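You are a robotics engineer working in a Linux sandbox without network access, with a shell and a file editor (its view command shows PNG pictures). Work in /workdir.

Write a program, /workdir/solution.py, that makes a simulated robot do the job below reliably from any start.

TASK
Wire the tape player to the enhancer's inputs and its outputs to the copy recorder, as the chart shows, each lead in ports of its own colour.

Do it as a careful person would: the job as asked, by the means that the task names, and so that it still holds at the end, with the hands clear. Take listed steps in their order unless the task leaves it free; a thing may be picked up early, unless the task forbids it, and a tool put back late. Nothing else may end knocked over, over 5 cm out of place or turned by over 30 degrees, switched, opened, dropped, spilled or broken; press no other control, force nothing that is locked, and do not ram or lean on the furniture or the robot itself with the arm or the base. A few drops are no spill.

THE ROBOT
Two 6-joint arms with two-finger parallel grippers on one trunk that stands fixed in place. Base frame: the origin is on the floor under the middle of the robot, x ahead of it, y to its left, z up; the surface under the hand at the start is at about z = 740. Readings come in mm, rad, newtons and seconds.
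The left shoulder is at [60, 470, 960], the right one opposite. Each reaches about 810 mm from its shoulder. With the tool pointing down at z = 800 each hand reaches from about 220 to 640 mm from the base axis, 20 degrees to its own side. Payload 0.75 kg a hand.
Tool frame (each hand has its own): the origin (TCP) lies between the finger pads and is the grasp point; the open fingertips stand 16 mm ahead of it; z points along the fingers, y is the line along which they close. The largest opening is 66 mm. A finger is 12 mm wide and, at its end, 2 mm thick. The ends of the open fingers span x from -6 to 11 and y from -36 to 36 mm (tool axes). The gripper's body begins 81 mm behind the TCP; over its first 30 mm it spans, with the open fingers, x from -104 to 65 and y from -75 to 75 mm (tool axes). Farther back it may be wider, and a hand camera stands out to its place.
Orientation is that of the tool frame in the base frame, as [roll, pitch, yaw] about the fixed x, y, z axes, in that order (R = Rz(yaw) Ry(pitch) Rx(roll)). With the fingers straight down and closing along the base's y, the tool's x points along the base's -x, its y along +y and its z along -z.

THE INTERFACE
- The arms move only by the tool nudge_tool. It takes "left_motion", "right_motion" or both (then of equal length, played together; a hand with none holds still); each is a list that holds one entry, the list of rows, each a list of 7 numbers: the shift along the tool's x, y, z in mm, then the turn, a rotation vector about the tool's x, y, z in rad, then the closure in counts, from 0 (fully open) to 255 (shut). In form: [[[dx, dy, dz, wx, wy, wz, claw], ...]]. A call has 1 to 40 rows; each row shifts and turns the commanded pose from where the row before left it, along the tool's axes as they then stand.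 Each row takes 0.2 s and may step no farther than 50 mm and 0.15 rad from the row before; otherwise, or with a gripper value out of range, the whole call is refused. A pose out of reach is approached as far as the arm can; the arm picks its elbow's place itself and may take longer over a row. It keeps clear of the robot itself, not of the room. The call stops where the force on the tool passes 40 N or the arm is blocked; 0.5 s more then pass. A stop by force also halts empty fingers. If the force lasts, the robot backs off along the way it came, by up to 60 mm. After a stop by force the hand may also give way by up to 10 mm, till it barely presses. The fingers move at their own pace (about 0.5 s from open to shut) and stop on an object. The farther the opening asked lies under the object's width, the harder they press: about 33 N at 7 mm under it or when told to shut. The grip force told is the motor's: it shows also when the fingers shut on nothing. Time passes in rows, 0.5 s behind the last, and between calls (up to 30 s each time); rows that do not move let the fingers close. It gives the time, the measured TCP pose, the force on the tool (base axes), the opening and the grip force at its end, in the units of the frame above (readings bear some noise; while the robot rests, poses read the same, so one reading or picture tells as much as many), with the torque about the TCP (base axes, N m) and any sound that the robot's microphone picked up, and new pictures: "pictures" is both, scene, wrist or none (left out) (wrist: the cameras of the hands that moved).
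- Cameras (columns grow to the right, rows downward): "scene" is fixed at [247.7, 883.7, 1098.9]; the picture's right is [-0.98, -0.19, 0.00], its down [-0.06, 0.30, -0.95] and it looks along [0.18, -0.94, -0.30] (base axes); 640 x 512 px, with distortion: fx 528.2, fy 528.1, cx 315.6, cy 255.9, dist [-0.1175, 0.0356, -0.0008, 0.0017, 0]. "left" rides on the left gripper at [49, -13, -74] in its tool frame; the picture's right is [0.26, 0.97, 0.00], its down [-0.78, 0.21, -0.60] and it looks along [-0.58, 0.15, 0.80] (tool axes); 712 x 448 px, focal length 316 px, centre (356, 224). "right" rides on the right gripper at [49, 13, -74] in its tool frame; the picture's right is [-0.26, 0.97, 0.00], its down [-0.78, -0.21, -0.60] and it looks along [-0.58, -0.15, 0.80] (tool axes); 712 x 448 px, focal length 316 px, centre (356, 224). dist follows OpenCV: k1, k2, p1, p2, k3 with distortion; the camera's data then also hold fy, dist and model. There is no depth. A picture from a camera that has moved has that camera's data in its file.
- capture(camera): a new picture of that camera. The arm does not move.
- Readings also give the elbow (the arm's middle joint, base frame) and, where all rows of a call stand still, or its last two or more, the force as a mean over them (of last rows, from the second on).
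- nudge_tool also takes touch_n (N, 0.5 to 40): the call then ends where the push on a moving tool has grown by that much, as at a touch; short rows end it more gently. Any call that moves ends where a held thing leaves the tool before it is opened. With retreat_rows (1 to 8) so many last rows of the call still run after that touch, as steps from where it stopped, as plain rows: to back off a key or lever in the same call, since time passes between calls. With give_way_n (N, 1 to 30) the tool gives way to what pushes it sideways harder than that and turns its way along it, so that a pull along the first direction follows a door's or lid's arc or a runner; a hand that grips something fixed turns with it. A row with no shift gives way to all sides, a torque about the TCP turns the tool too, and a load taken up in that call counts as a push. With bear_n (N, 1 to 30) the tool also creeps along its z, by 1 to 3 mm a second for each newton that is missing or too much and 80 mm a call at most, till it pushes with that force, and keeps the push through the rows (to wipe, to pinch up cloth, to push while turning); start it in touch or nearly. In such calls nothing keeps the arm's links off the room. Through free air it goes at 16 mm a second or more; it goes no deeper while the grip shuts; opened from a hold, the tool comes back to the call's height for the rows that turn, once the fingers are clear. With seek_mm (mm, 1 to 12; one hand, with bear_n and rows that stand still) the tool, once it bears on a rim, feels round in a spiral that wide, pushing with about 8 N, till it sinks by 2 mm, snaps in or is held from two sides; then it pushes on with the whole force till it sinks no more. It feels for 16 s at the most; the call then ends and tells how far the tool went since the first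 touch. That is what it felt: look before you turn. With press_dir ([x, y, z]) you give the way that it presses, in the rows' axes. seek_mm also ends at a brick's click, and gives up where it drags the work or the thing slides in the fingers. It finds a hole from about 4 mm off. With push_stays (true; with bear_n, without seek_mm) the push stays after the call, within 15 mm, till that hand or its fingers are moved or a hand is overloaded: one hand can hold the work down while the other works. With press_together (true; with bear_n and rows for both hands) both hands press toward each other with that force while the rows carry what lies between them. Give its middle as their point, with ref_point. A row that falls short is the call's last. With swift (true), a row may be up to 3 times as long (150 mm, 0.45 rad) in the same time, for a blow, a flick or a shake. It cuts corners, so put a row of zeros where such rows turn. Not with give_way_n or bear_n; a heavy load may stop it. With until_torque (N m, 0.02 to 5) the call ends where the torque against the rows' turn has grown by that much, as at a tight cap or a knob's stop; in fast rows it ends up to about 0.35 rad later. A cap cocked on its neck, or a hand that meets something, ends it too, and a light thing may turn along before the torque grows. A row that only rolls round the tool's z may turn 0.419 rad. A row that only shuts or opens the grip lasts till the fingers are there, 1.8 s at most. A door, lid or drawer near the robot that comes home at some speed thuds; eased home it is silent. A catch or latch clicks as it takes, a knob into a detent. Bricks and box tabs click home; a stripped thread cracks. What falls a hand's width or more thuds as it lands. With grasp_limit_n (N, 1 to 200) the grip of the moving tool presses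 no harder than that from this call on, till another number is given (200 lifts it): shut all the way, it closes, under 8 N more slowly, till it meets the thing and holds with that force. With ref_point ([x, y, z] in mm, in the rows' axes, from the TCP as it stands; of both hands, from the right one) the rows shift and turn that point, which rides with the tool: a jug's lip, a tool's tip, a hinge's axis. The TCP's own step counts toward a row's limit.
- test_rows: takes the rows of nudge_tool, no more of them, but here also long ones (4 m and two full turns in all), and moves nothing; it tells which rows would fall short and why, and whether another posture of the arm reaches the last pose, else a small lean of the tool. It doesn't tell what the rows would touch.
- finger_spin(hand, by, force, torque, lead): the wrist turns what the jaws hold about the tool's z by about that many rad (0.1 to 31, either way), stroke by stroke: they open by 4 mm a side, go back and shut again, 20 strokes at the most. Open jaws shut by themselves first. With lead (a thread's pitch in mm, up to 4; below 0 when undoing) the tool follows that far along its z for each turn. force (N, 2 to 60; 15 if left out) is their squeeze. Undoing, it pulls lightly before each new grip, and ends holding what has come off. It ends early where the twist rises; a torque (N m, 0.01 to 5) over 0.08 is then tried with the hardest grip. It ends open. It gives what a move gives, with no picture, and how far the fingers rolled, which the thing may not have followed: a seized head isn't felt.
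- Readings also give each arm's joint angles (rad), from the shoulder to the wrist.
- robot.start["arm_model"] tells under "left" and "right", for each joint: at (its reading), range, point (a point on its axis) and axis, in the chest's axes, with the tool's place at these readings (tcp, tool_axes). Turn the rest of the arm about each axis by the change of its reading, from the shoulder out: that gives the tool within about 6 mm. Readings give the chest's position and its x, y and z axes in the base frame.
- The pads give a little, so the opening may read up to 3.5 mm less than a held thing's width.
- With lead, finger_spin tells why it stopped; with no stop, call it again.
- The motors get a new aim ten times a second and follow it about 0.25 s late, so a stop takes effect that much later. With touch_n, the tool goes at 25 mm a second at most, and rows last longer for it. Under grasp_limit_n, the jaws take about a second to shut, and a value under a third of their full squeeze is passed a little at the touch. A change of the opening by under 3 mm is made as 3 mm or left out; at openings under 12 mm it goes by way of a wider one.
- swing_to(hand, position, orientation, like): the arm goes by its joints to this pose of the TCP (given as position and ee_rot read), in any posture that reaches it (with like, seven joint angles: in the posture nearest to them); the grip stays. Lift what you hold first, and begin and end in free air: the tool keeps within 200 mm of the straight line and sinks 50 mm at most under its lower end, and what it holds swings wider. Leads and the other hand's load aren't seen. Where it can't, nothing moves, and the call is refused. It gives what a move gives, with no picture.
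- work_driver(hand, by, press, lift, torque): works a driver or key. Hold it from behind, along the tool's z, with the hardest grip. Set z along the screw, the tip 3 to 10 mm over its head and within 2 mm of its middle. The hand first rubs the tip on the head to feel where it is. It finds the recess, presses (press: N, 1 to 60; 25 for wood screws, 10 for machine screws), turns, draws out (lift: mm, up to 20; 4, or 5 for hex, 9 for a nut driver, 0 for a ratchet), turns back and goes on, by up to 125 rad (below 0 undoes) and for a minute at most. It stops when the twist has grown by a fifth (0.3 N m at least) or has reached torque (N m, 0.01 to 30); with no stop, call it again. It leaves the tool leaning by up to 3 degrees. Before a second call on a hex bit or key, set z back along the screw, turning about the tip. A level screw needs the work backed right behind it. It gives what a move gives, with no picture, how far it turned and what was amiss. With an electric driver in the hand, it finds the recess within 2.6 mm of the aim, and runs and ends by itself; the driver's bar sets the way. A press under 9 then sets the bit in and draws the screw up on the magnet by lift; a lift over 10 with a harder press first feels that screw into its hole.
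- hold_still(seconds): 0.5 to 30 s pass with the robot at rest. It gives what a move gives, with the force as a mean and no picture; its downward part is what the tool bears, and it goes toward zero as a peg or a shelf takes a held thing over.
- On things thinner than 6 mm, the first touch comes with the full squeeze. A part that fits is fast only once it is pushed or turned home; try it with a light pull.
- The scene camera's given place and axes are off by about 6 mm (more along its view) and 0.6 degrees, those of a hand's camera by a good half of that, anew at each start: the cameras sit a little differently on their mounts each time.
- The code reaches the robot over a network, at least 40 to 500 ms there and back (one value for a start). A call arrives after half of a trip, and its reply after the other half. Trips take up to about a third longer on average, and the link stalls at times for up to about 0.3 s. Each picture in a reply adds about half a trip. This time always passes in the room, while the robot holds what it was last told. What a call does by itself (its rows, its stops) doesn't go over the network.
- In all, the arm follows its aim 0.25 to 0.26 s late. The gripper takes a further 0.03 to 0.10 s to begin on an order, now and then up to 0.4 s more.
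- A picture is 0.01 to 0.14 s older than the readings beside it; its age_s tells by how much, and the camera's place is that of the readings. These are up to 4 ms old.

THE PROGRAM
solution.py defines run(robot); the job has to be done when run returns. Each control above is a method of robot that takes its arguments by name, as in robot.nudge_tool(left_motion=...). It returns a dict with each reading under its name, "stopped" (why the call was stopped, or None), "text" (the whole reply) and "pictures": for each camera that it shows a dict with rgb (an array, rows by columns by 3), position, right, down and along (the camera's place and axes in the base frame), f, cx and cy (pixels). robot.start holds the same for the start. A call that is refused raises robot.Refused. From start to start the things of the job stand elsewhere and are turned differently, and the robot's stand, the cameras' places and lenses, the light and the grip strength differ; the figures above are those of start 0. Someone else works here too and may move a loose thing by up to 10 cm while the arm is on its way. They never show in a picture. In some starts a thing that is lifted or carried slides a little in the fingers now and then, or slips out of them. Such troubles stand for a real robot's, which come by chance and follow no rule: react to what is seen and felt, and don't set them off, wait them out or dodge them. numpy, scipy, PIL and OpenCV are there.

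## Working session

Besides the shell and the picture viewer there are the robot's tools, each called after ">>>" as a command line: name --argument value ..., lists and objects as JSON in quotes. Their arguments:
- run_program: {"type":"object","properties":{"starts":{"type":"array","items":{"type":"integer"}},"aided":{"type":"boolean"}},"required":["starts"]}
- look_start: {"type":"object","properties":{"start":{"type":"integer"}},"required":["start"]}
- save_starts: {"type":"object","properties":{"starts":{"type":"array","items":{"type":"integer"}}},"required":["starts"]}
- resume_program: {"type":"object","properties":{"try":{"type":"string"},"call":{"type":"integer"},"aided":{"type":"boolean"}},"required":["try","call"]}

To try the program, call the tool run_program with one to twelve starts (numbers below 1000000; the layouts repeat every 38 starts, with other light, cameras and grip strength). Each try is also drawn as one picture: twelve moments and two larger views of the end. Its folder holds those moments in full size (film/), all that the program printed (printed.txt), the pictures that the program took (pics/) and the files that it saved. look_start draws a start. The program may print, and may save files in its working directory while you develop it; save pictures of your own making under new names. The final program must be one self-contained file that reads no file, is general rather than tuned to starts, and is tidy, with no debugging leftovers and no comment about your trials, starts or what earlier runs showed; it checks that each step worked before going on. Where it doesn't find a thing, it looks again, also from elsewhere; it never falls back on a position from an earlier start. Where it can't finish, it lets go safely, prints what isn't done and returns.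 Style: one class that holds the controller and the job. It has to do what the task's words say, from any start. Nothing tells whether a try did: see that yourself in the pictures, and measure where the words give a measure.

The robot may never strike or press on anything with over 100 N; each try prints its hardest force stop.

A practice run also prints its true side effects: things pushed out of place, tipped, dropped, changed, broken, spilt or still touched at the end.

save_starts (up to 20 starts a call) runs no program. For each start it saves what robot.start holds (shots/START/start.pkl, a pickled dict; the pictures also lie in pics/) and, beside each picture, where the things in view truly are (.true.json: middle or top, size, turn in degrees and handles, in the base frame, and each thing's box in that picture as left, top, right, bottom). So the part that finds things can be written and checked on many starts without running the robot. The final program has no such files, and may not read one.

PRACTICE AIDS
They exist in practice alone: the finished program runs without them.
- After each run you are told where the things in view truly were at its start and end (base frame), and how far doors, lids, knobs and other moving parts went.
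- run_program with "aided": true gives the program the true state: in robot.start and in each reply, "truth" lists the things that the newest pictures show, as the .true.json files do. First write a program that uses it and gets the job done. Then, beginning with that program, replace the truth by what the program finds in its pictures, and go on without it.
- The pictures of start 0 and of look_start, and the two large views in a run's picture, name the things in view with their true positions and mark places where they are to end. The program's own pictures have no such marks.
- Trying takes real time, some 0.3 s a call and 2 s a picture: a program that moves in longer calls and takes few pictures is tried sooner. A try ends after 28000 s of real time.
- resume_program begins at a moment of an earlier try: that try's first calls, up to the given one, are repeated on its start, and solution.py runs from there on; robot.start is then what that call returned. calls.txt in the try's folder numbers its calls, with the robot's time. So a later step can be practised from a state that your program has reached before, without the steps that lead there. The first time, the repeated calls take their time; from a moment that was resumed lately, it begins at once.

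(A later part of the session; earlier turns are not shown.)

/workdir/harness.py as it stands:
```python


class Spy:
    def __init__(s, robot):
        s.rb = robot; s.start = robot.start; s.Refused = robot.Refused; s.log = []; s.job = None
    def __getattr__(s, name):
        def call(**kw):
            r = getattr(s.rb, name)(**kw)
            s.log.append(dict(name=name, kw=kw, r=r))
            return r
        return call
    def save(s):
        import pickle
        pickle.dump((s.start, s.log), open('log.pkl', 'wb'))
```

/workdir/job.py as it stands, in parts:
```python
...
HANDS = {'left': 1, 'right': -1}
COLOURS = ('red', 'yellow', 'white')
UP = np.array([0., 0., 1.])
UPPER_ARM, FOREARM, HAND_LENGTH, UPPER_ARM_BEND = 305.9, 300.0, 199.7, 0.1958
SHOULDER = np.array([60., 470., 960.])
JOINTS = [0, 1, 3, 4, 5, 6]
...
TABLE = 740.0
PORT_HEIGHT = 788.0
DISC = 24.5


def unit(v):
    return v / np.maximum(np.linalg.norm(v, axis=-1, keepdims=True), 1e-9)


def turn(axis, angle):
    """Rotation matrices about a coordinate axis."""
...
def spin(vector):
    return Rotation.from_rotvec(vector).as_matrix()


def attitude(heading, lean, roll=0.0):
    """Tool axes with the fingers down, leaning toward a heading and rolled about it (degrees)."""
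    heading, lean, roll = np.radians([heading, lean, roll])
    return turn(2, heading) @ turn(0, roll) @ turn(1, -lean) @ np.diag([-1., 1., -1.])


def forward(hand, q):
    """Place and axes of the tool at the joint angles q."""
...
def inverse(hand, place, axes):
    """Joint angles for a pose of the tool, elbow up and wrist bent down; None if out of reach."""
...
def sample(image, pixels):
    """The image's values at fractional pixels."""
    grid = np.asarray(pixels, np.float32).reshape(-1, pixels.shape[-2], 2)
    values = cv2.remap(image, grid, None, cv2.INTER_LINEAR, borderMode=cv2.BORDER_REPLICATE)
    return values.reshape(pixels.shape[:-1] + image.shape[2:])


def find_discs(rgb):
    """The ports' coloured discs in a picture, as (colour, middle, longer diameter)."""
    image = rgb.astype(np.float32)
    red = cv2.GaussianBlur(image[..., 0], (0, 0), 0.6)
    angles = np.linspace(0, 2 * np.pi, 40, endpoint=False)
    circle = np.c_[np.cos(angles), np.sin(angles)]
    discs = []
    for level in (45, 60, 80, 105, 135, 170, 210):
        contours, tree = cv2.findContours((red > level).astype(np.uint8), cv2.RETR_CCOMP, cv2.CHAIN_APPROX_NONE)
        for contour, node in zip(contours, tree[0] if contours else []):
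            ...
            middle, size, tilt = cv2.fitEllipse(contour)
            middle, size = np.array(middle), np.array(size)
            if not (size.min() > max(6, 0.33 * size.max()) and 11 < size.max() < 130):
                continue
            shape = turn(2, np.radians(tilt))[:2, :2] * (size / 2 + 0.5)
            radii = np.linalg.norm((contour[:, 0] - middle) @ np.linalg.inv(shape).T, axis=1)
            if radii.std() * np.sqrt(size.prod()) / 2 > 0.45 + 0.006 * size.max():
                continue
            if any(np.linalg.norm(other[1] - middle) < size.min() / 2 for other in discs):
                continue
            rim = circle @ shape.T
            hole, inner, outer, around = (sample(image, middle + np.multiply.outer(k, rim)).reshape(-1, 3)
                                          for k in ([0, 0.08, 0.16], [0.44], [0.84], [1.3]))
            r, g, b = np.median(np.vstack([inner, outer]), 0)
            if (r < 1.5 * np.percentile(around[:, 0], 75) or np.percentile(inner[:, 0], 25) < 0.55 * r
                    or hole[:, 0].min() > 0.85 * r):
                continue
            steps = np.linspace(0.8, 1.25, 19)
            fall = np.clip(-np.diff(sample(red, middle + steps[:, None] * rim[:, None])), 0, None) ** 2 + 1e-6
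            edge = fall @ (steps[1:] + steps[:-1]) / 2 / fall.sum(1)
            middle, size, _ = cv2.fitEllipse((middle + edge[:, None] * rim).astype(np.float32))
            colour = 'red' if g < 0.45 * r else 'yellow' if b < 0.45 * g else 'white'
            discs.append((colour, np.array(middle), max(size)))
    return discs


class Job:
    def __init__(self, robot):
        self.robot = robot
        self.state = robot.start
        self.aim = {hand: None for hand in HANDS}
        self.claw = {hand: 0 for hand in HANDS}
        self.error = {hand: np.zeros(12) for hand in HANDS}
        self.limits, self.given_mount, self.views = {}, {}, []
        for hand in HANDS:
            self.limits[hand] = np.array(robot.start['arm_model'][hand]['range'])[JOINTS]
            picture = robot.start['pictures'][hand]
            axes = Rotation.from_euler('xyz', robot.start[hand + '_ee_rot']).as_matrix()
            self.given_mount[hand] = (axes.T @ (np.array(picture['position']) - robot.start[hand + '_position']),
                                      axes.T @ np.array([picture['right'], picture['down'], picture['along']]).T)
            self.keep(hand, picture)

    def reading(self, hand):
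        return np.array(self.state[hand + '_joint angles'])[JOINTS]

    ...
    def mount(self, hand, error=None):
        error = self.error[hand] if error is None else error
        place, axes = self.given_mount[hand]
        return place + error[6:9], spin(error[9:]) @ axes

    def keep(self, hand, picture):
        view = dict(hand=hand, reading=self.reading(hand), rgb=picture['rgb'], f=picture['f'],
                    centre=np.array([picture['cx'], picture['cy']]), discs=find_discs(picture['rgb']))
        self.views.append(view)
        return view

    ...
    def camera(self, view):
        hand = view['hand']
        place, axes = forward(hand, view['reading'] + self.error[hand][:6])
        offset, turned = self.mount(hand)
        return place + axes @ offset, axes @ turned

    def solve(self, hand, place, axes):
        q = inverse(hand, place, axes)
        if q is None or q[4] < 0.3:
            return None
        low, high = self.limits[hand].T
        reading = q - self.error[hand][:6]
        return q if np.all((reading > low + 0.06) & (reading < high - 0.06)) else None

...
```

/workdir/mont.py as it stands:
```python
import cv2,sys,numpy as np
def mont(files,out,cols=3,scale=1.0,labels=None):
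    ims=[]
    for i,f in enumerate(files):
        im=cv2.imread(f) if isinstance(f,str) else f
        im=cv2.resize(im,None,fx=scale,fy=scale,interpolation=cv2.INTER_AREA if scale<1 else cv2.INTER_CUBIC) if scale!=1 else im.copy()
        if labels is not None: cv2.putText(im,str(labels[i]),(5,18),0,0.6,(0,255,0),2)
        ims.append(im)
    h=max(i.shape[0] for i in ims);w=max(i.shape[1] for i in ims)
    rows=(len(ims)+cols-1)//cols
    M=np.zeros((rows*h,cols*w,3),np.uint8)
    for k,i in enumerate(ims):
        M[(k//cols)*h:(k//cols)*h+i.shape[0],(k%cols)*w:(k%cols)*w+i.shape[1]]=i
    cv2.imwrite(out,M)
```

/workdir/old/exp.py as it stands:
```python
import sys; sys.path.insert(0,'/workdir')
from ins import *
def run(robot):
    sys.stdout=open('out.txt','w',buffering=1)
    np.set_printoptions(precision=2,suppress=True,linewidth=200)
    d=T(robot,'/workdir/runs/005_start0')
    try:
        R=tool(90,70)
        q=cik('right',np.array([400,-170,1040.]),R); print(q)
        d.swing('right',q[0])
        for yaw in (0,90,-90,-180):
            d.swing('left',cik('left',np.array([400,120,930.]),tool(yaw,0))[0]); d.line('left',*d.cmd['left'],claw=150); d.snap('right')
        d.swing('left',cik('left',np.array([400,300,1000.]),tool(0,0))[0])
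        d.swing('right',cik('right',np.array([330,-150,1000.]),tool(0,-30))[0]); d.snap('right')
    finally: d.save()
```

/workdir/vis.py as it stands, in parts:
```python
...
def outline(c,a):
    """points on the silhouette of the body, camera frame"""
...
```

```bash
cd /workdir
cat > rep.py <<'E'
import pickle,glob,sys,importlib
from job import *
from mont import mont
np.set_printoptions(precision=2,suppress=True,linewidth=200)
def load(run,upto=None):
    s,L=pickle.load(open(run+'/log.pkl','rb'))
    class Rb: start=s
    j=Job(Rb); truth={}
    def tr(r):
        for t in r.get('truth',[]): truth[(t['name'],*np.round(np.array(t['centre'])/1))]=t
    tr(s)
    for i,l in enumerate(L[:upto]):
        r=l['r']; tr(r)
        if 'left_joint angles' in r: j.state=r
        for h,p in r['pictures'].items():
            if h!='scene': v=j.keep(h,p); v['truth']=r.get('truth',[]); v['call']=i
    j.truth=list(truth.values()); j.L=L
    return j
def gam(rgb,g=0.7): return (255*(np.clip(rgb[...,::-1],0,255)/255.)**g).astype('uint8')
E
cat > t.py <<'E'
from rep import *
from scipy.spatial.transform import Rotation as Ro
Q=[];LAG=[];D=[];S=[]
for k,run in enumerate(sorted(glob.glob('runs/013*'))):
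    s,L=pickle.load(open(run+'/log.pkl','rb')); cmd={}
    for l in L:
        kw=l['kw']
        if l['name']=='swing_to': h=kw['hand']; cmd[h]=(np.array(kw['position']),Ro.from_euler('xyz',kw['orientation']).as_matrix())
        if l['name']=='nudge_tool':
            h='left' if 'left_motion' in kw else 'right'; p,R=cmd[h]; q0=inverse(h,p,R)
            for r in kw[h+'_motion'][0]: p=p+R@r[:3]; R=R@spin(r[3:6])
            cmd[h]=p,R; qc=inverse(h,p,R); q=np.array(l['r'][h+'_joint angles'])[JOINTS]
            if qc is None or q0 is None: continue
            Q.append(q);LAG.append(np.degrees(q-qc));D.append(qc-q0);S.append(2*k+(h=='right'))
Q,LAG,D,S=map(np.array,(Q,LAG,D,S))
p,R=forward('left',Q); w=p-110*R[...,2]; er=np.c_[np.cos(Q[:,0]),-np.sin(Q[:,0])]; r=((w[:,:2]-[60,470])*er).sum(1)/500; re=UPPER_ARM*np.sin(Q[:,1]+UPPER_ARM_BEND)/500; ph=Q[:,1]+Q[:,2]-np.pi/2
for j in range(6):
    m=(np.abs(D[:,j])>0.06)&(np.abs(LAG).max(1)<3.5); d=np.sign(D[:,j])
    g={0:r*0,1:r,2:r-re,3:np.cos(ph)*np.sin(Q[:,3])*np.sin(Q[:,4]),4:np.cos(ph)*np.cos(Q[:,3])*np.cos(Q[:,4])-np.sin(ph)*np.sin(Q[:,4]),5:R[:,2,1]}[j]
    A=np.c_[np.ones(len(Q)),g,d,d*g*(j in(1,))][m]; x=np.linalg.lstsq(A,LAG[m,j],rcond=None)[0]; e=LAG[m,j]-A@x
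    print(j,m.sum(),x,'res',e.std().round(2),'g',g.min().round(2),g.max().round(2),'\n   mean',np.array([e[S[m]==k].mean() for k in range(12)]),'\n   band',np.array([-(e*d[m])[S[m]==k].mean() for k in range(12)]))
j=load('runs/013_start7'); mont([gam(v['rgb']) for v in j.views[2:14]],'v/a.png',3,0.85)
E
python3 t.py
```

```text
0 131 [ 0.03  0.   -0.3   0.  ] res 0.16 g 0.0 0.0 
   mean [ 0.04  0.11 -0.06  0.01 -0.03 -0.01 -0.01 -0.06  0.1  -0.06 -0.02 -0.01] 
   band [ 0.03 -0.08  0.17 -0.05 -0.04  0.04 -0.06 -0.01 -0.13  0.03  0.05  0.06]
1 136 [-0.25  1.4  -0.07 -0.75] res 0.21 g 0.55 1.24 
   mean [ 0.09  0.09  0.01  0.03 -0.05  0.01  0.    0.04 -0.1  -0.1  -0.01 -0.  ] 
   band [ 0.02 -0.03  0.01 -0.03  0.12 -0.11  0.04 -0.11  0.09  0.06 -0.06 -0.  ]
2 143 [-0.57  2.09 -0.57  0.  ] res 0.36 g 0.41 0.67 
   mean [-0.18 -0.13  0.07 -0.12  0.21 -0.06 -0.05 -0.08  0.22  0.17 -0.09 -0.02] 
   band [-0.04 -0.03  0.13 -0.2   0.11 -0.18 -0.07 -0.02  0.1   0.22 -0.06  0.01]
3 143 [ 0.05 -0.27 -0.23  0.  ] res 0.24 g -0.82 0.28 
   mean [-0.03  0.1  -0.08  0.09 -0.08  0.04 -0.13  0.06  0.03 -0.03 -0.01  0.01] 
   band [-0.09  0.03 -0.09  0.04 -0.05  0.03 -0.1  -0.01  0.04  0.11  0.03  0.01]
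4 109 [ 0.01  0.23 -0.23  0.  ] res 0.23 g -0.71 0.4 
   mean [ 0.    0.01 -0.1   0.04 -0.17  0.06 -0.01  0.07 -0.08  0.04  0.1   0.06] 
   band [-0.01 -0.02 -0.03 -0.02  0.07 -0.12 -0.03 -0.04  0.05  0.11 -0.04  0.05]
5 121 [-0.01  4.49 -0.39  0.  ] res 0.26 g -0.02 0.02 
   mean [ 0.15  0.01  0.04 -0.12  0.08 -0.09  0.17 -0.21  0.05  0.03 -0.03  0.  ] 
   band [-0.01 -0.05  0.04  0.01 -0.03 -0.06  0.04  0.02 -0.11  0.11  0.02  0.02]
```

View /workdir/v/a.png

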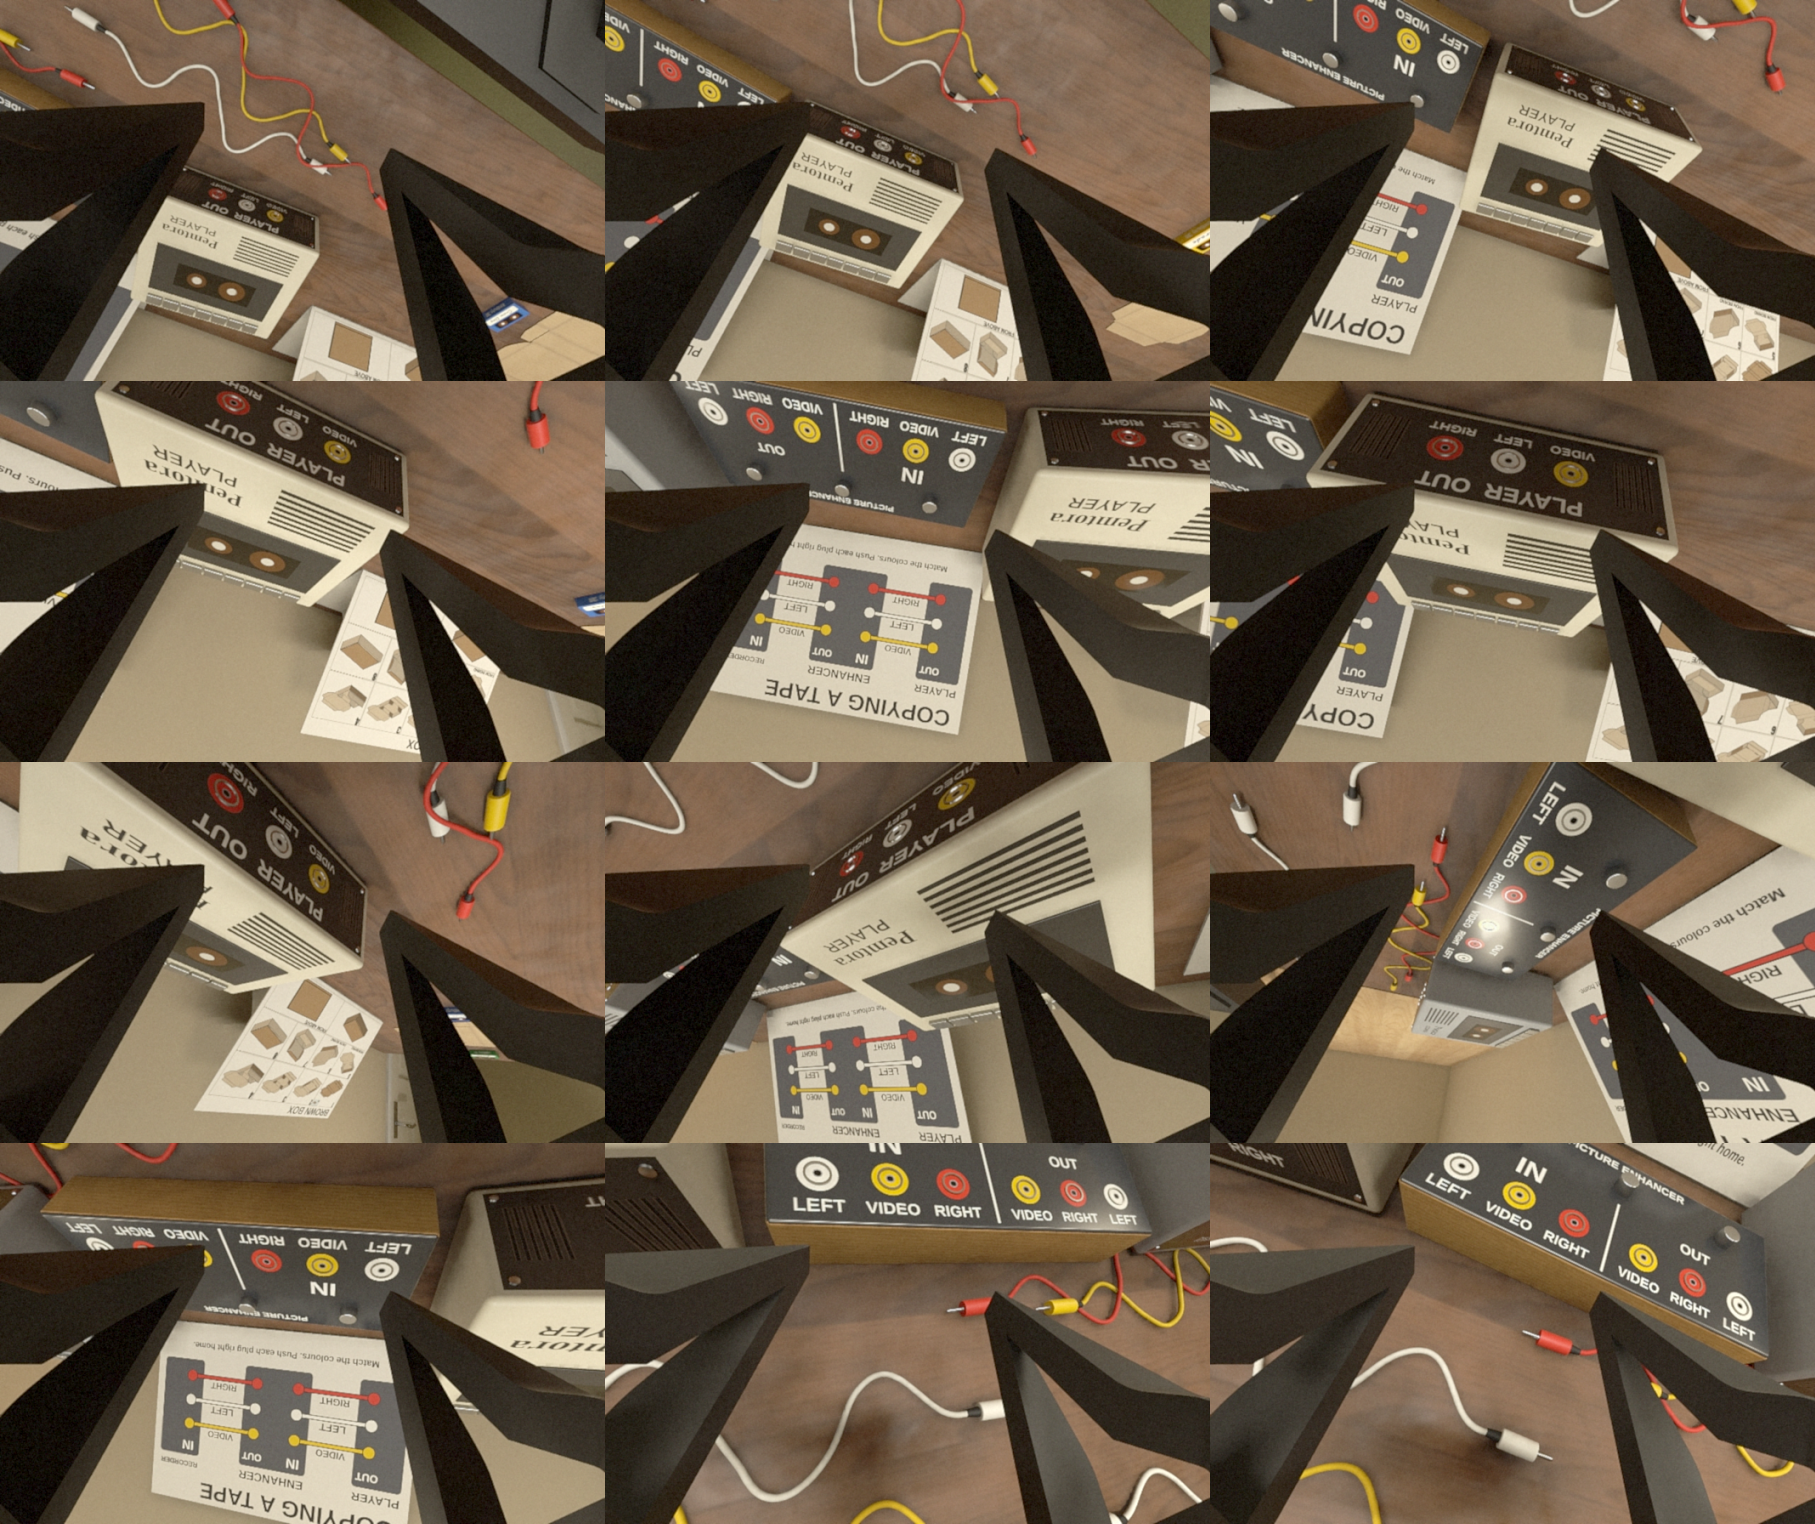

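```bash
cd /workdir; python3 - <<'E'
s=open('job.py').read()
s=s.replace('''def find_discs(rgb):
    """The ports' coloured discs in a picture, as (colour, middle, longer diameter)."""''','''def find_discs(rgb, focal, centre):
    """The ports' coloured discs in a picture, as (colour, middle over the focal length, distance)."""''')
s=s.replace("if any(np.linalg.norm(other[1] - middle) < size.min() / 2 for other in discs):","if any(np.linalg.norm(other[1] * focal + centre - middle) < size.min() / 2 for other in discs):")
s=s.replace('''            middle, size, _ = cv2.fitEllipse((middle + edge[:, None] * rim).astype(np.float32))
            colour = 'red' if g < 0.45 * r else 'yellow' if b < 0.45 * g else 'white'
            discs.append((colour, np.array(middle), max(size)))
''','''            outline = middle + edge[:, None] * rim - centre
            middle = np.array(cv2.fitEllipse(outline.astype(np.float32))[0]) / focal
            rays = unit(np.c_[outline, np.full(len(outline), focal)]) @ basis(unit(np.r_[middle, 1]))
            width = max(cv2.fitEllipse((1000 * rays[:, :2] / rays[:, 2:]).astype(np.float32))[1]) / 1000
            colour = 'red' if g < 0.45 * r else 'yellow' if b < 0.45 * g else 'white'
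            discs.append((colour, middle, DISC / width))
''')
s=s.replace('''def attitude(''','''def basis(z):
    """Axes whose third is z."""
    x = unit(np.cross([0., 1., 0.], z))
    return np.array([x, np.cross(z, x), z]).T


def attitude(''')
s=s.replace('''        view = dict(hand=hand, reading=self.reading(hand), rgb=picture['rgb'], f=picture['f'],
                    centre=np.array([picture['cx'], picture['cy']]), discs=find_discs(picture['rgb']))
''','''        centre = np.array([picture['cx'], picture['cy']])
        view = dict(hand=hand, reading=self.reading(hand), rgb=picture['rgb'], focal=picture['f'], centre=centre,
                    discs=find_discs(picture['rgb'], picture['f'], centre))
''')
s=s.replace("PORT_HEIGHT = 788.0","PORT_HEIGHT = 790.0")
s=s.replace("DISC = 24.5\n","DISC = 24.5\nERROR_SPREAD = np.r_[np.radians([2.0] * 6), [2.5] * 3, np.radians([0.4] * 3)]\n")
s=s.replace('''        self.limits, self.given_mount, self.views = {}, {}, []
''','''        self.limits, self.given_mount, self.views = {}, {}, []
        self.ports = []
''')
s+='''
    def sightings(self):
        """All discs seen so far that lie at about the ports' height."""
        found = []
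        for view in self.views:
            origin, axes = self.camera(view)
            for colour, middle, distance in view['discs']:
                ray = axes @ unit(np.r_[middle, 1])
                if abs(origin[2] + distance * ray[2] - PORT_HEIGHT) < 25 + 0.1 * distance:
                    found.append(dict(view=view, colour=colour, middle=middle, distance=distance,
                                      origin=origin, ray=ray, place=origin + distance * ray))
        return found

    def cluster(self, sightings, radius):
        """Groups sightings of one colour that lie together into ports."""
        places = np.array([s['place'] for s in sightings]).reshape(-1, 3)
        colours = np.array([s['colour'] for s in sightings])
        near = (np.linalg.norm(places[:, None] - places, axis=2) < radius) & (colours[:, None] == colours)
        ports = []
        while near.size and near.sum(1).max() >= 2:
            members = np.flatnonzero(near[near.sum(1).argmax()])
            place = np.median(places[members], 0)
            ports.append(dict(colour=str(colours[members[0]]), place=place, axis=None, seen=[sightings[i] for i in members]))
            taken = (np.linalg.norm(places - place, axis=1) < 1.3 * radius) & (colours == colours[members[0]])
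            taken[members] = True
            near[taken] = near[:, taken] = False
        return ports

    def adjust(self, ports, slack):
        """Fits the joints' offsets, the cameras' mounts and the ports' places to the sightings."""
        seen = [s for port in ports for s in port['seen']]
        which = np.array([i for i, port in enumerate(ports) for _ in port['seen']])
        readings, hands, focal = (np.array([s['view'][key] for s in seen]) for key in ('reading', 'hand', 'focal'))
        middles, distances = (np.array([s[key] for s in seen]) for key in ('middle', 'distance'))
        normals = np.array([np.zeros(3) if ports[i]['axis'] is None else ports[i]['axis'] for i in which])
        first = np.array([port['place'] for port in ports])

        def misfit(x):
            places = x[24:].reshape(-1, 3)
            local, normal = np.zeros((2, len(seen), 3))
            for hand, error in zip(HANDS, x[:24].reshape(2, 12) * ERROR_SPREAD):
                own = hands == hand
                place, axes = forward(hand, readings[own] + error[:6])
                offset, turned = self.mount(hand, error)
                local[own] = np.einsum('nij,ni->nj', axes @ turned, places[which[own]] - place - axes @ offset)
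                normal[own] = np.einsum('nij,ni->nj', axes @ turned, normals[own])
            oval = local * local[:, 2:] - DISC ** 2 / 4 * (np.sum(normal ** 2, 1)[:, None] * UP - normal * normal[:, 2:])
            pixels = (oval[:, :2] / oval[:, 2:] - middles) * focal[:, None] / 0.8
            size = np.log(np.linalg.norm(local, axis=1) / distances) / 0.05
            return np.r_[np.c_[pixels, size].ravel(), x[:24], (places[:, 2] - PORT_HEIGHT) / ZS, (places - first).ravel() / 100]

        x = np.r_[np.ravel([self.error[hand] / ERROR_SPREAD for hand in HANDS]), first.ravel()]
        for scale in slack:
            r = misfit(x)
            slope = np.array([misfit(x + 1e-4 * e) - r for e in np.eye(len(x))]).T / 1e-4
            weight = np.ones(len(r))
            weight[:3 * len(seen)] = np.repeat(1 / (1 + (r[:3 * len(seen)].reshape(-1, 3) ** 2).sum(1) / scale ** 2), 3)
            x -= np.linalg.solve(slope.T @ (slope * weight[:, None]), slope.T @ (weight * r))
        for hand, error in zip(HANDS, x[:24].reshape(2, 12) * ERROR_SPREAD):
            self.error[hand] = error
        for port, place in zip(ports, x[24:].reshape(-1, 3)):
            port['place'] = place
        self.fit = misfit(x)[:3 * len(seen)].reshape(-1, 3)

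    def map_ports(self):
        """Finds the four rows of ports, from left to right, in the pictures taken so far."""
        self.error = {hand: np.zeros(12) for hand in HANDS}
        sightings = self.sightings()
        own = {hand: self.cluster([s for s in sightings if s['view']['hand'] == hand], 42) for hand in HANDS}
        if not all(own.values()):
            return False
        self.adjust(own['left'] + own['right'], (30, 20, 10, 5, 3, 3))
        swings = np.radians(np.arange(-6, 6.1, 0.25))
        turned = {}
        for hand, side in HANDS.items():
            pivot = SHOULDER * [1, side, 1]
            turned[hand] = pivot + np.array([p['place'] - pivot for p in own[hand]]) @ turn(2, side * swings)
        alike = np.array([[a['colour'] == b['colour'] for b in own['right']] for a in own['left']])
        apart = np.linalg.norm(turned['left'][:, None, :, None] - turned['right'][None, :, None], axis=-1)
        votes = (alike * np.exp(-(apart / 20) ** 2)).sum((2, 3)) - 60 * np.add.outer(swings ** 2, swings ** 2)
        for hand, best in zip(HANDS, np.unravel_index(votes.argmax(), votes.shape)):
            self.error[hand][0] += swings[best]
        for radius in (35, 22):
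            ports = self.cluster(self.sightings(), radius)
            self.adjust(ports, (10, 5, 3, 3))
        ports.sort(key=lambda port: -port['place'][1])
        rows = []
        for middle in ports:
            gaps = [np.linalg.norm(port['place'] - middle['place']) for port in ports]
            row = [port for port, gap in zip(ports, gaps) if gap < 1.15 * PITCH]
            if sorted(port['colour'] for port in row) == sorted(COLOURS) and row[1] is middle:
                rows.append(row)
        if len(rows) != 4:
            return False
        self.rows, self.ports = rows, sum(rows, [])
        self.orient_ports()
        return True

    def orient_ports(self):
        for number, row in enumerate(self.rows):
            for port in row:
                port['axis'] = -UP if number in (1, 2) else unit(np.cross(row[0]['place'] - row[2]['place'], UP))

    def refine(self):
        sightings = self.sightings()
        for port in self.ports:
            port['seen'] = [s for s in sightings if s['colour'] == port['colour']
                            and np.linalg.norm(np.cross(port['place'] - s['origin'], s['ray'])) < 15
                            and np.linalg.norm(port['place'] - s['place']) < 10 + 0.1 * s['distance']]
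        self.adjust(self.ports, (8, 4, 2.5, 2.5))
        self.orient_ports()
'''
s=s.replace("DISC = 24.5\n","DISC = 24.5\nPITCH = 45.0\nZS = 0.5\n")
open('job.py','w').write(s)
E
cat > t.py <<'E'
from rep import *
import time,job
for run in sorted(glob.glob('runs/013*')):
    j=load(run); V=j.views
    first={h:[v for v in V if v['hand']==h][:6] for h in HANDS}
    j.views=first['left']+first['right']; t=time.time(); ok=j.map_ports(); print(run,ok,round(time.time()-t,2))
    if not ok: continue
    P0=np.array([p['place'] for p in j.ports])
    j.views=V; j.refine(); j.refine()
    P=np.array([p['place'] for p in j.ports])
    print('  ',''.join(p['colour'][0] for p in j.ports),[len(p['seen']) for p in j.ports],'moved',np.abs(P-P0).max(0),'px',np.percentile(np.linalg.norm(j.fit[:,:2],axis=1)*.8,[50,90,99]),'size',np.percentile(j.fit[:,2]*.05,[10,50,90]))
    print('  ',P[[1,4,7,10]].ravel(),np.linalg.norm(np.diff(P,axis=0),axis=1))
    for h in HANDS: e=j.error[h]; print('    ',np.degrees(e[:6]),e[6:9],np.degrees(e[9:]))
    job.ZS=20; j.refine(); print('     free z',np.array([p['place'][2] for p in j.ports]),np.percentile(np.linalg.norm(j.fit[:,:2],axis=1)*.8,[50,90,99])); job.ZS=.5
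E
python3 t.py
```

```text
runs/013_start1 True 0.23
   ywrwyryrwryw [9, 10, 8, 14, 13, 12, 13, 13, 14, 8, 7, 7] moved [3.42 2.44 0.29] px [0.48 0.91 1.4 ] size [-0.    0.    0.02]
   [ 534.07  202.53  790.04  568.17  -30.65  789.8   591.02 -178.83  790.14  536.58 -396.94  790.16] [ 45.07  44.95 145.84  45.01  45.06  59.96  44.92  44.9  142.14  44.98  44.85]
     [-0.1  -0.16  0.18  0.66  0.59  1.08] [-0.72  1.44 -1.22] [ 0.11 -0.46 -0.07]
     [ 0.5   0.26 -0.25 -1.91  1.43 -2.3 ] [ 2.45  4.58 -4.63] [-0.09 -0.04 -0.18]
     free z [790.97 791.48 791.59 791.42 791.31 791.52 791.53 791.96 792.18 792.06 792.05 791.99] [0.48 0.88 1.29]
runs/013_start13 False 0.13
runs/013_start2 True 0.23
   ywrwyryrwryw [6, 7, 7, 12, 13, 12, 13, 13, 12, 6, 8, 7] moved [4.03 0.49 0.51] px [0.74 1.13 1.53] size [-0.01  0.    0.02]
   [ 487.55  361.15  789.59  549.27  141.57  789.79  554.83   -8.7   790.27  487.73 -228.45  789.99] [ 44.97  44.9  141.96  45.24  45.27  60.09  45.02  45.3  145.64  45.03  44.86]
     [-0.05 -0.15  0.47 -0.73 -0.72  0.67] [2.81 2.18 2.05] [ 0.1  -0.41 -0.09]
     [ 0.77 -0.14  0.59 -1.02 -2.71  1.13] [0.94 0.57 0.49] [-0.28 -0.29  0.04]
     free z [783.96 784.1  784.17 784.34 784.35 784.57 784.75 785.15 784.9  786.35 786.38 786.5 ] [0.52 0.95 1.49]
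runs/013_start3 True 0.24
   ywrwyryrwryw [10, 8, 8, 14, 14, 9, 11, 11, 15, 8, 7, 6] moved [2.   5.48 0.36] px [0.56 1.15 3.08] size [-0.    0.    0.03]
   [ 545.55  216.87  789.94  547.2   -12.73  789.79  561.17 -161.85  789.98  555.29 -383.1   790.29] [ 45.    44.93 139.96  44.95  44.89  59.92  44.97  44.9  132.01  44.97  44.91]
     [-1.4   0.03 -0.33  1.5   2.33  2.51] [ 1.   -2.85 -0.15] [ 0.17 -0.13 -0.05]
     [ 0.96  0.15 -0.36 -0.28 -2.02 -0.23] [-0.4   0.43  3.1 ] [ 0.4  -0.16 -0.02]
     free z [787.71 787.98 788.28 788.16 788.41 788.6  788.85 788.98 789.17 790.31 790.21 790.16] [0.51 1.11 2.91]
runs/013_start5 True 0.4
   ywrwyryrwryw [6, 6, 6, 12, 12, 13, 13, 10, 14, 4, 6, 6] moved [6.02 6.32 0.2 ] px [0.49 0.98 1.55] size [-0.    0.    0.02]
   [ 430.65  310.31  789.86  459.91   77.19  789.93  457.91  -73.12  789.98  436.47 -286.63  790.04] [ 45.07  44.73 145.72  45.14  45.05  60.21  45.06  45.12 124.77  45.16  44.93]
     [-0.05  0.3  -0.14 -0.7   0.24  0.26] [ 0.1  -1.61 -4.16] [ 0.19 -0.4   0.02]
     [-0.71 -0.2   0.16  2.39 -0.6  -1.26] [ 2.3  -0.52  8.69] [-0.16 -0.54 -0.03]
     free z [788.69 788.53 789.26 788.47 788.51 788.57 788.55 788.63 788.59 789.42 789.29 789.46] [0.47 0.96 1.53]
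runs/013_start7 True 0.37
   ywrwyryrwryw [7, 8, 9, 12, 14, 13, 12, 11, 15, 7, 6, 6] moved [3.73 3.49 0.63] px [0.92 2.16 3.08] size [-0.    0.01  0.03]
   [ 490.61  250.42  789.8   534.82   34.89  790.12  526.97 -114.9   790.07  494.55 -347.74  790.08] [ 45.12  45.05 132.75  44.85  45.02  59.94  45.04  44.94 146.54  44.74  44.56]
     [-0.22 -0.25 -0.06  1.82 -2.74 -1.01] [-2.53  4.46  4.32] [-0.32 -0.42 -0.04]
     [-0.48  0.14 -0.05 -0.08 -1.68 -4.38] [ 0.44  1.21 -2.04] [-0.07 -0.18 -0.2 ]
     free z [788.21 787.78 787.48 788.24 788.53 788.49 788.52 788.58 788.54 788.53 789.21 789.18] [0.89 2.09 3.  ]
```

```bash
cd /workdir; cat > t.py <<'E'
from rep import *
j=load('runs/013_start13'); V=j.views
first={h:[v for v in V if v['hand']==h][:6] for h in HANDS}
j.views=first['left']+first['right']; j.map_ports()
for p in sorted(j.cluster(j.sightings(),22),key=lambda p:-p['place'][1]): print(p['colour'],p['place'],len(p['seen']))
ims=[]
for v in j.views:
    im=gam(v['rgb'])
    for c,m,d in v['discs']: cv2.circle(im,tuple((m*v['focal']+v['centre']).astype(int)),int(v['focal']*14/d),(0,255,0),1)
    ims.append(im)
mont(ims,'v/a.png',3,0.85)
j=load('runs/013_start7'); j.map_ports(); j.refine(); j.refine()
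seen=[s for p in j.ports for s in p['seen']]
for i,v in enumerate(j.views):
    e=np.array([f for s,f in zip(seen,j.fit) if s['view'] is v])*.8
    if len(e): print(i,v['hand'],v['focal'],len(e),e[:,:2].mean(0),e[:,:2].std(0),v['reading'])
print(j.L[3]['r']['pictures']['left'].keys())
E
python3 t.py
```

```text
yellow [430.58 258.53 792.12] 3
white [431.73 214.17 789.34] 3
white [456.01  45.51 787.59] 3
yellow [454.01   0.64 786.01] 2
red [ 444.52 -146.2   785.19] 2
white [ 441.4  -190.79  784.89] 3
red [ 423.62 -332.9   795.45] 4
yellow [ 423.91 -382.11  786.06] 4
white [ 421.01 -428.71  783.34] 2
0 left 315.6 2 [0.24 0.39] [0.05 0.17] [0.77 0.38 1.35 0.   1.43 0.77]
1 right 315.6 5 [-0.39  0.09] [0.03 0.13] [1.05 0.23 1.28 0.   1.66 1.04]
2 left 315.6 3 [ 0.75 -0.32] [0.03 0.07] [ 0.69 -0.12  1.76  0.11  1.56  0.95]
3 left 315.6 5 [-0.04  0.37] [0.38 0.08] [0.65 0.05 1.57 0.01 1.51 0.91]
4 left 315.6 5 [-0.52  0.09] [0.25 0.26] [ 0.75  0.41  1.11 -0.13  1.51  0.93]
5 left 315.6 3 [ 0.48 -0.98] [0.17 0.04] [ 0.69  0.09  1.92 -0.44  0.92  1.18]
6 left 315.6 8 [-0.06  0.34] [0.25 0.1 ] [ 0.92  0.54  1.14 -0.28  1.19  0.82]
7 left 315.6 4 [-0.06 -0.05] [0.05 0.11] [ 0.63  0.14  2.03 -0.41  0.65  0.91]
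8 left 315.6 3 [-0.08  0.17] [0.23 0.07] [ 0.81  0.34  1.74 -0.59  1.1   1.8 ]
9 left 315.6 3 [-0.08  0.82] [0.05 0.12] [ 0.39  0.23  1.84  0.13  0.84 -0.47]
10 left 315.6 3 [ 0.06 -0.05] [0.04 0.06] [ 0.62  0.56  1.28  0.27  1.06 -0.87]
11 left 315.6 3 [ 0.43 -1.06] [0.16 0.05] [ 0.9   0.57  1.39 -0.31  0.82  0.73]
12 left 315.6 6 [1.79 0.48] [0.28 1.02] [ 1.02  0.53  1.85 -1.69  0.55 -0.99]
13 left 315.6 6 [-2.08 -0.75] [0.08 0.1 ] [ 1.21  0.79  1.36 -1.2   1.15 -1.11]
14 right 315.6 4 [-0.83 -2.4 ] [0.15 0.49] [ 0.7  -0.11  1.76  0.12  1.55  0.95]
15 right 315.6 6 [0.51 1.61] [0.51 0.55] [0.66 0.06 1.57 0.   1.51 0.92]
16 right 315.6 5 [-0.72 -0.25] [0.1 0.1] [ 0.76  0.42  1.11 -0.13  1.51  0.93]
17 right 315.6 4 [-1.62  0.38] [0.38 0.57] [ 0.69  0.09  1.91 -0.43  0.92  1.18]
18 right 315.6 7 [0.82 0.37] [0.17 0.46] [ 0.92  0.55  1.12 -0.28  1.19  0.82]
19 right 315.6 4 [ 1.14 -0.93] [0.09 0.2 ] [ 0.38  0.    2.21 -0.31  0.54  0.62]
20 right 315.6 3 [0.45 0.22] [0.35 0.05] [ 0.64  0.16  2.02 -0.64  0.94  1.72]
21 right 315.6 3 [-0.93  0.4 ] [0.29 0.1 ] [ 0.15  0.13  1.99  0.2   0.84 -0.76]
22 right 315.6 6 [-0.3   0.45] [0.1  0.21] [ 0.46  0.36  1.61  0.33  0.97 -1.09]
23 right 315.6 3 [ 0.09 -0.97] [0.11 0.07] [ 0.78  0.36  1.76 -0.3   0.63  0.65]
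24 right 315.6 3 [-0.06 -0.49] [0.13 0.01] [ 0.73  0.69  0.95 -0.18  1.5  -1.52]
25 right 315.6 6 [-1.47 -0.32] [0.3  0.51] [ 0.88  0.35  2.19 -2.13  0.52 -0.62]
26 right 315.6 7 [1.76 0.15] [0.74 0.22] [ 1.14  0.55  1.84 -1.36  1.03 -0.86]
dict_keys(['position', 'right', 'down', 'along', 'f', 'cx', 'cy', 'age_s', 'rgb'])
```

View /workdir/v/a.png

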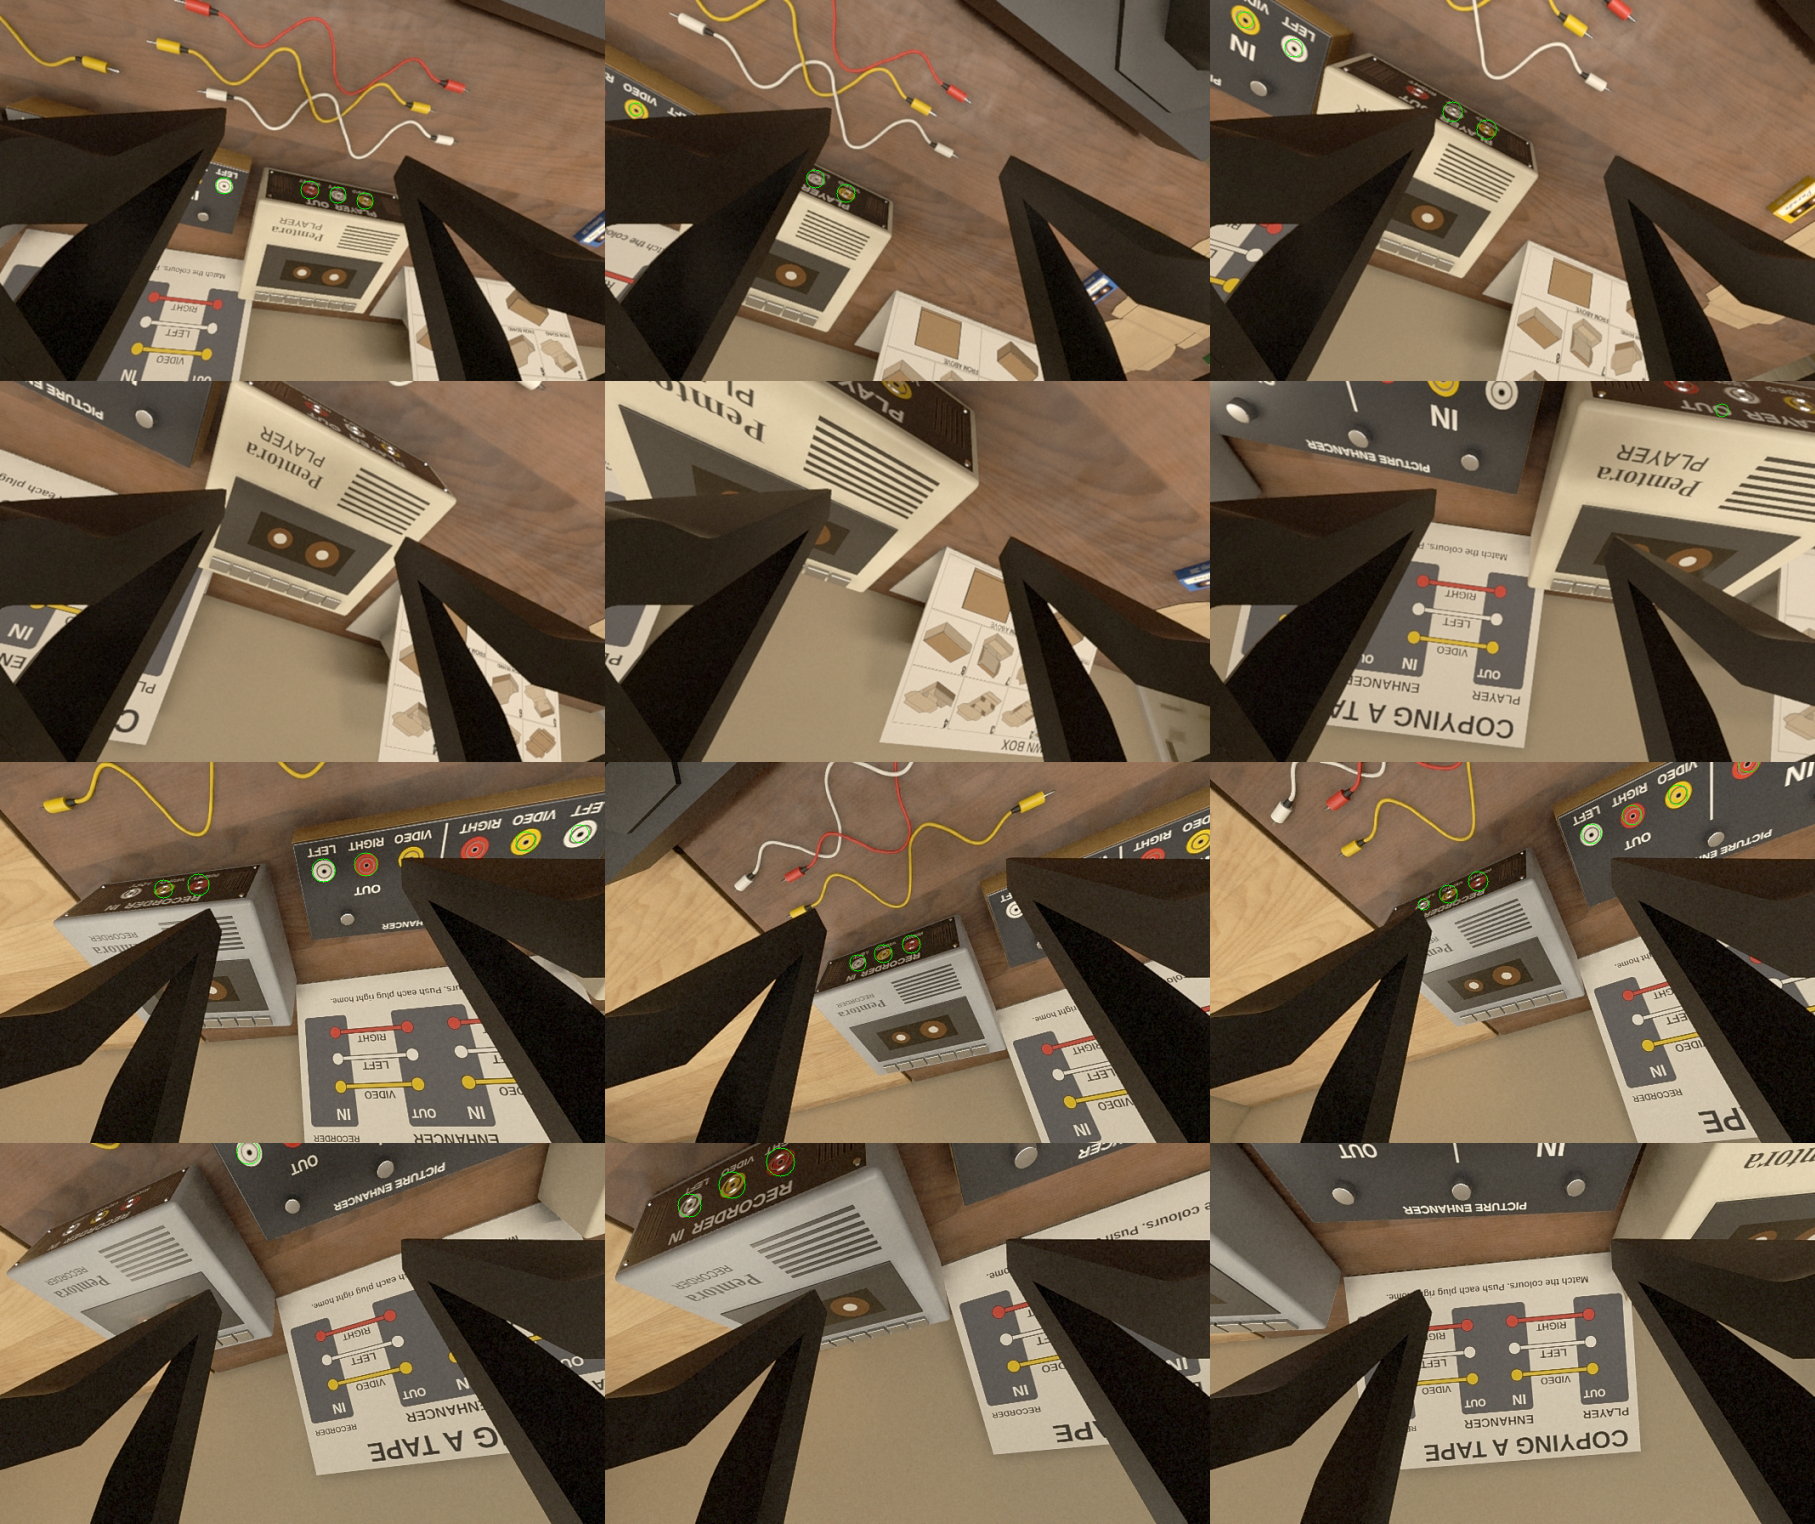

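```bash
cd /workdir; cat > t.py <<'E'
from rep import *
ims=[];S={c:[] for c in COLOURS+('table','boot')}
for run in sorted(glob.glob('runs/013*')):
    j=load(run); ok=j.map_ports()
    if not ok: continue
    j.refine(); j.refine()
    plugs=[t for t in j.truth if t['name'].endswith('plug')]
    ends=[np.array(c) for t in j.truth if t['name'].endswith('lead') for c in t['corners']]
    for vi,v in enumerate(j.views):
        o,C=j.camera(v); im=cv2.GaussianBlur(v['rgb'].astype(np.float32),(0,0),.6)
        def at(X):
            x=(X-o)@C; u=x[...,:2]/x[...,2:]*v['focal']+v['centre']; return u,x[...,2]
        g=np.stack(np.meshgrid(np.arange(300,420,6.),np.arange(-450,450,6.),[740.]),-1).reshape(-1,3); u,z=at(g); m=(z>50)&(u[:,0]>0)&(u[:,0]<711)&(u[:,1]>0)&(u[:,1]<115)
        if m.sum()<100: continue
        tb=sample(im,u[m]); T=np.median(tb,0); S['table']+=list((tb/T)[::20])
        for t in plugs:
            c=np.array(t['centre']); e=ends[np.argmin([np.linalg.norm(e-c) for e in ends])]; a=unit(c-e)
            u,z=at(c+np.array([-2,-8,4,-20])[:,None]*a+[0,0,1])
            if z.min()>50 and (u[:,1]>3).all() and (u[:,1]<115).all() and (u[:,0]>3).all() and (u[:,0]<708).all() and z.max()<450:
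                s=sample(im,u)/T; S[t['name'][:-5]]+=list(s[:3]); S['boot'].append(s[3])
        if vi in(2,14) and len(ims)<6:
            Y,X=np.meshgrid(np.arange(560,-100,-1.)-(460 if vi==14 else 0),np.arange(560,180,-1.)); u,z=at(np.stack([X,Y,X*0+746.5],-1)); r=gam(sample(v['rgb'],u))
            for t in plugs: cv2.circle(r,(int(Y[0,0]-t['centre'][1]),int(560-t['centre'][0])),2,(255,0,0),-1)
            ims.append(r)
mont(ims,'v/a.png',3,1)
for k,s in S.items():
    s=np.array(s)+1e-2; f=np.log(np.c_[s[:,0],s[:,1]/s[:,0],s[:,2]/s[:,1]]); print(k,len(s)); print(np.percentile(f,[3,10,50,90,97],axis=0).T)
E
python3 t.py
```

```text
red 114
[[-0.25 -0.08  0.44  0.63  0.66]
 [-1.36 -1.22 -0.91 -0.16  0.02]
 [-0.32 -0.23 -0.03  0.15  0.19]]
yellow 99
[[-0.2  -0.06  0.66  0.79  0.83]
 [-0.01  0.02  0.09  0.23  0.33]
 [-3.08 -2.6  -1.4  -0.01  0.03]]
white 120
[[-0.4  -0.22  0.58  0.83  0.86]
 [-0.04  0.01  0.27  0.32  0.35]
 [-0.1  -0.01  0.19  0.24  0.25]]
table 2310
[[-0.42 -0.18  0.01  0.15  0.57]
 [-0.19 -0.03  0.01  0.06  0.14]
 [-0.8  -0.06  0.01  0.07  0.13]]
boot 111
[[-1.56 -1.04 -0.44 -0.03  0.28]
 [-0.64 -0.12  0.05  0.23  0.27]
 [-0.55 -0.17  0.04  0.16  0.22]]
```

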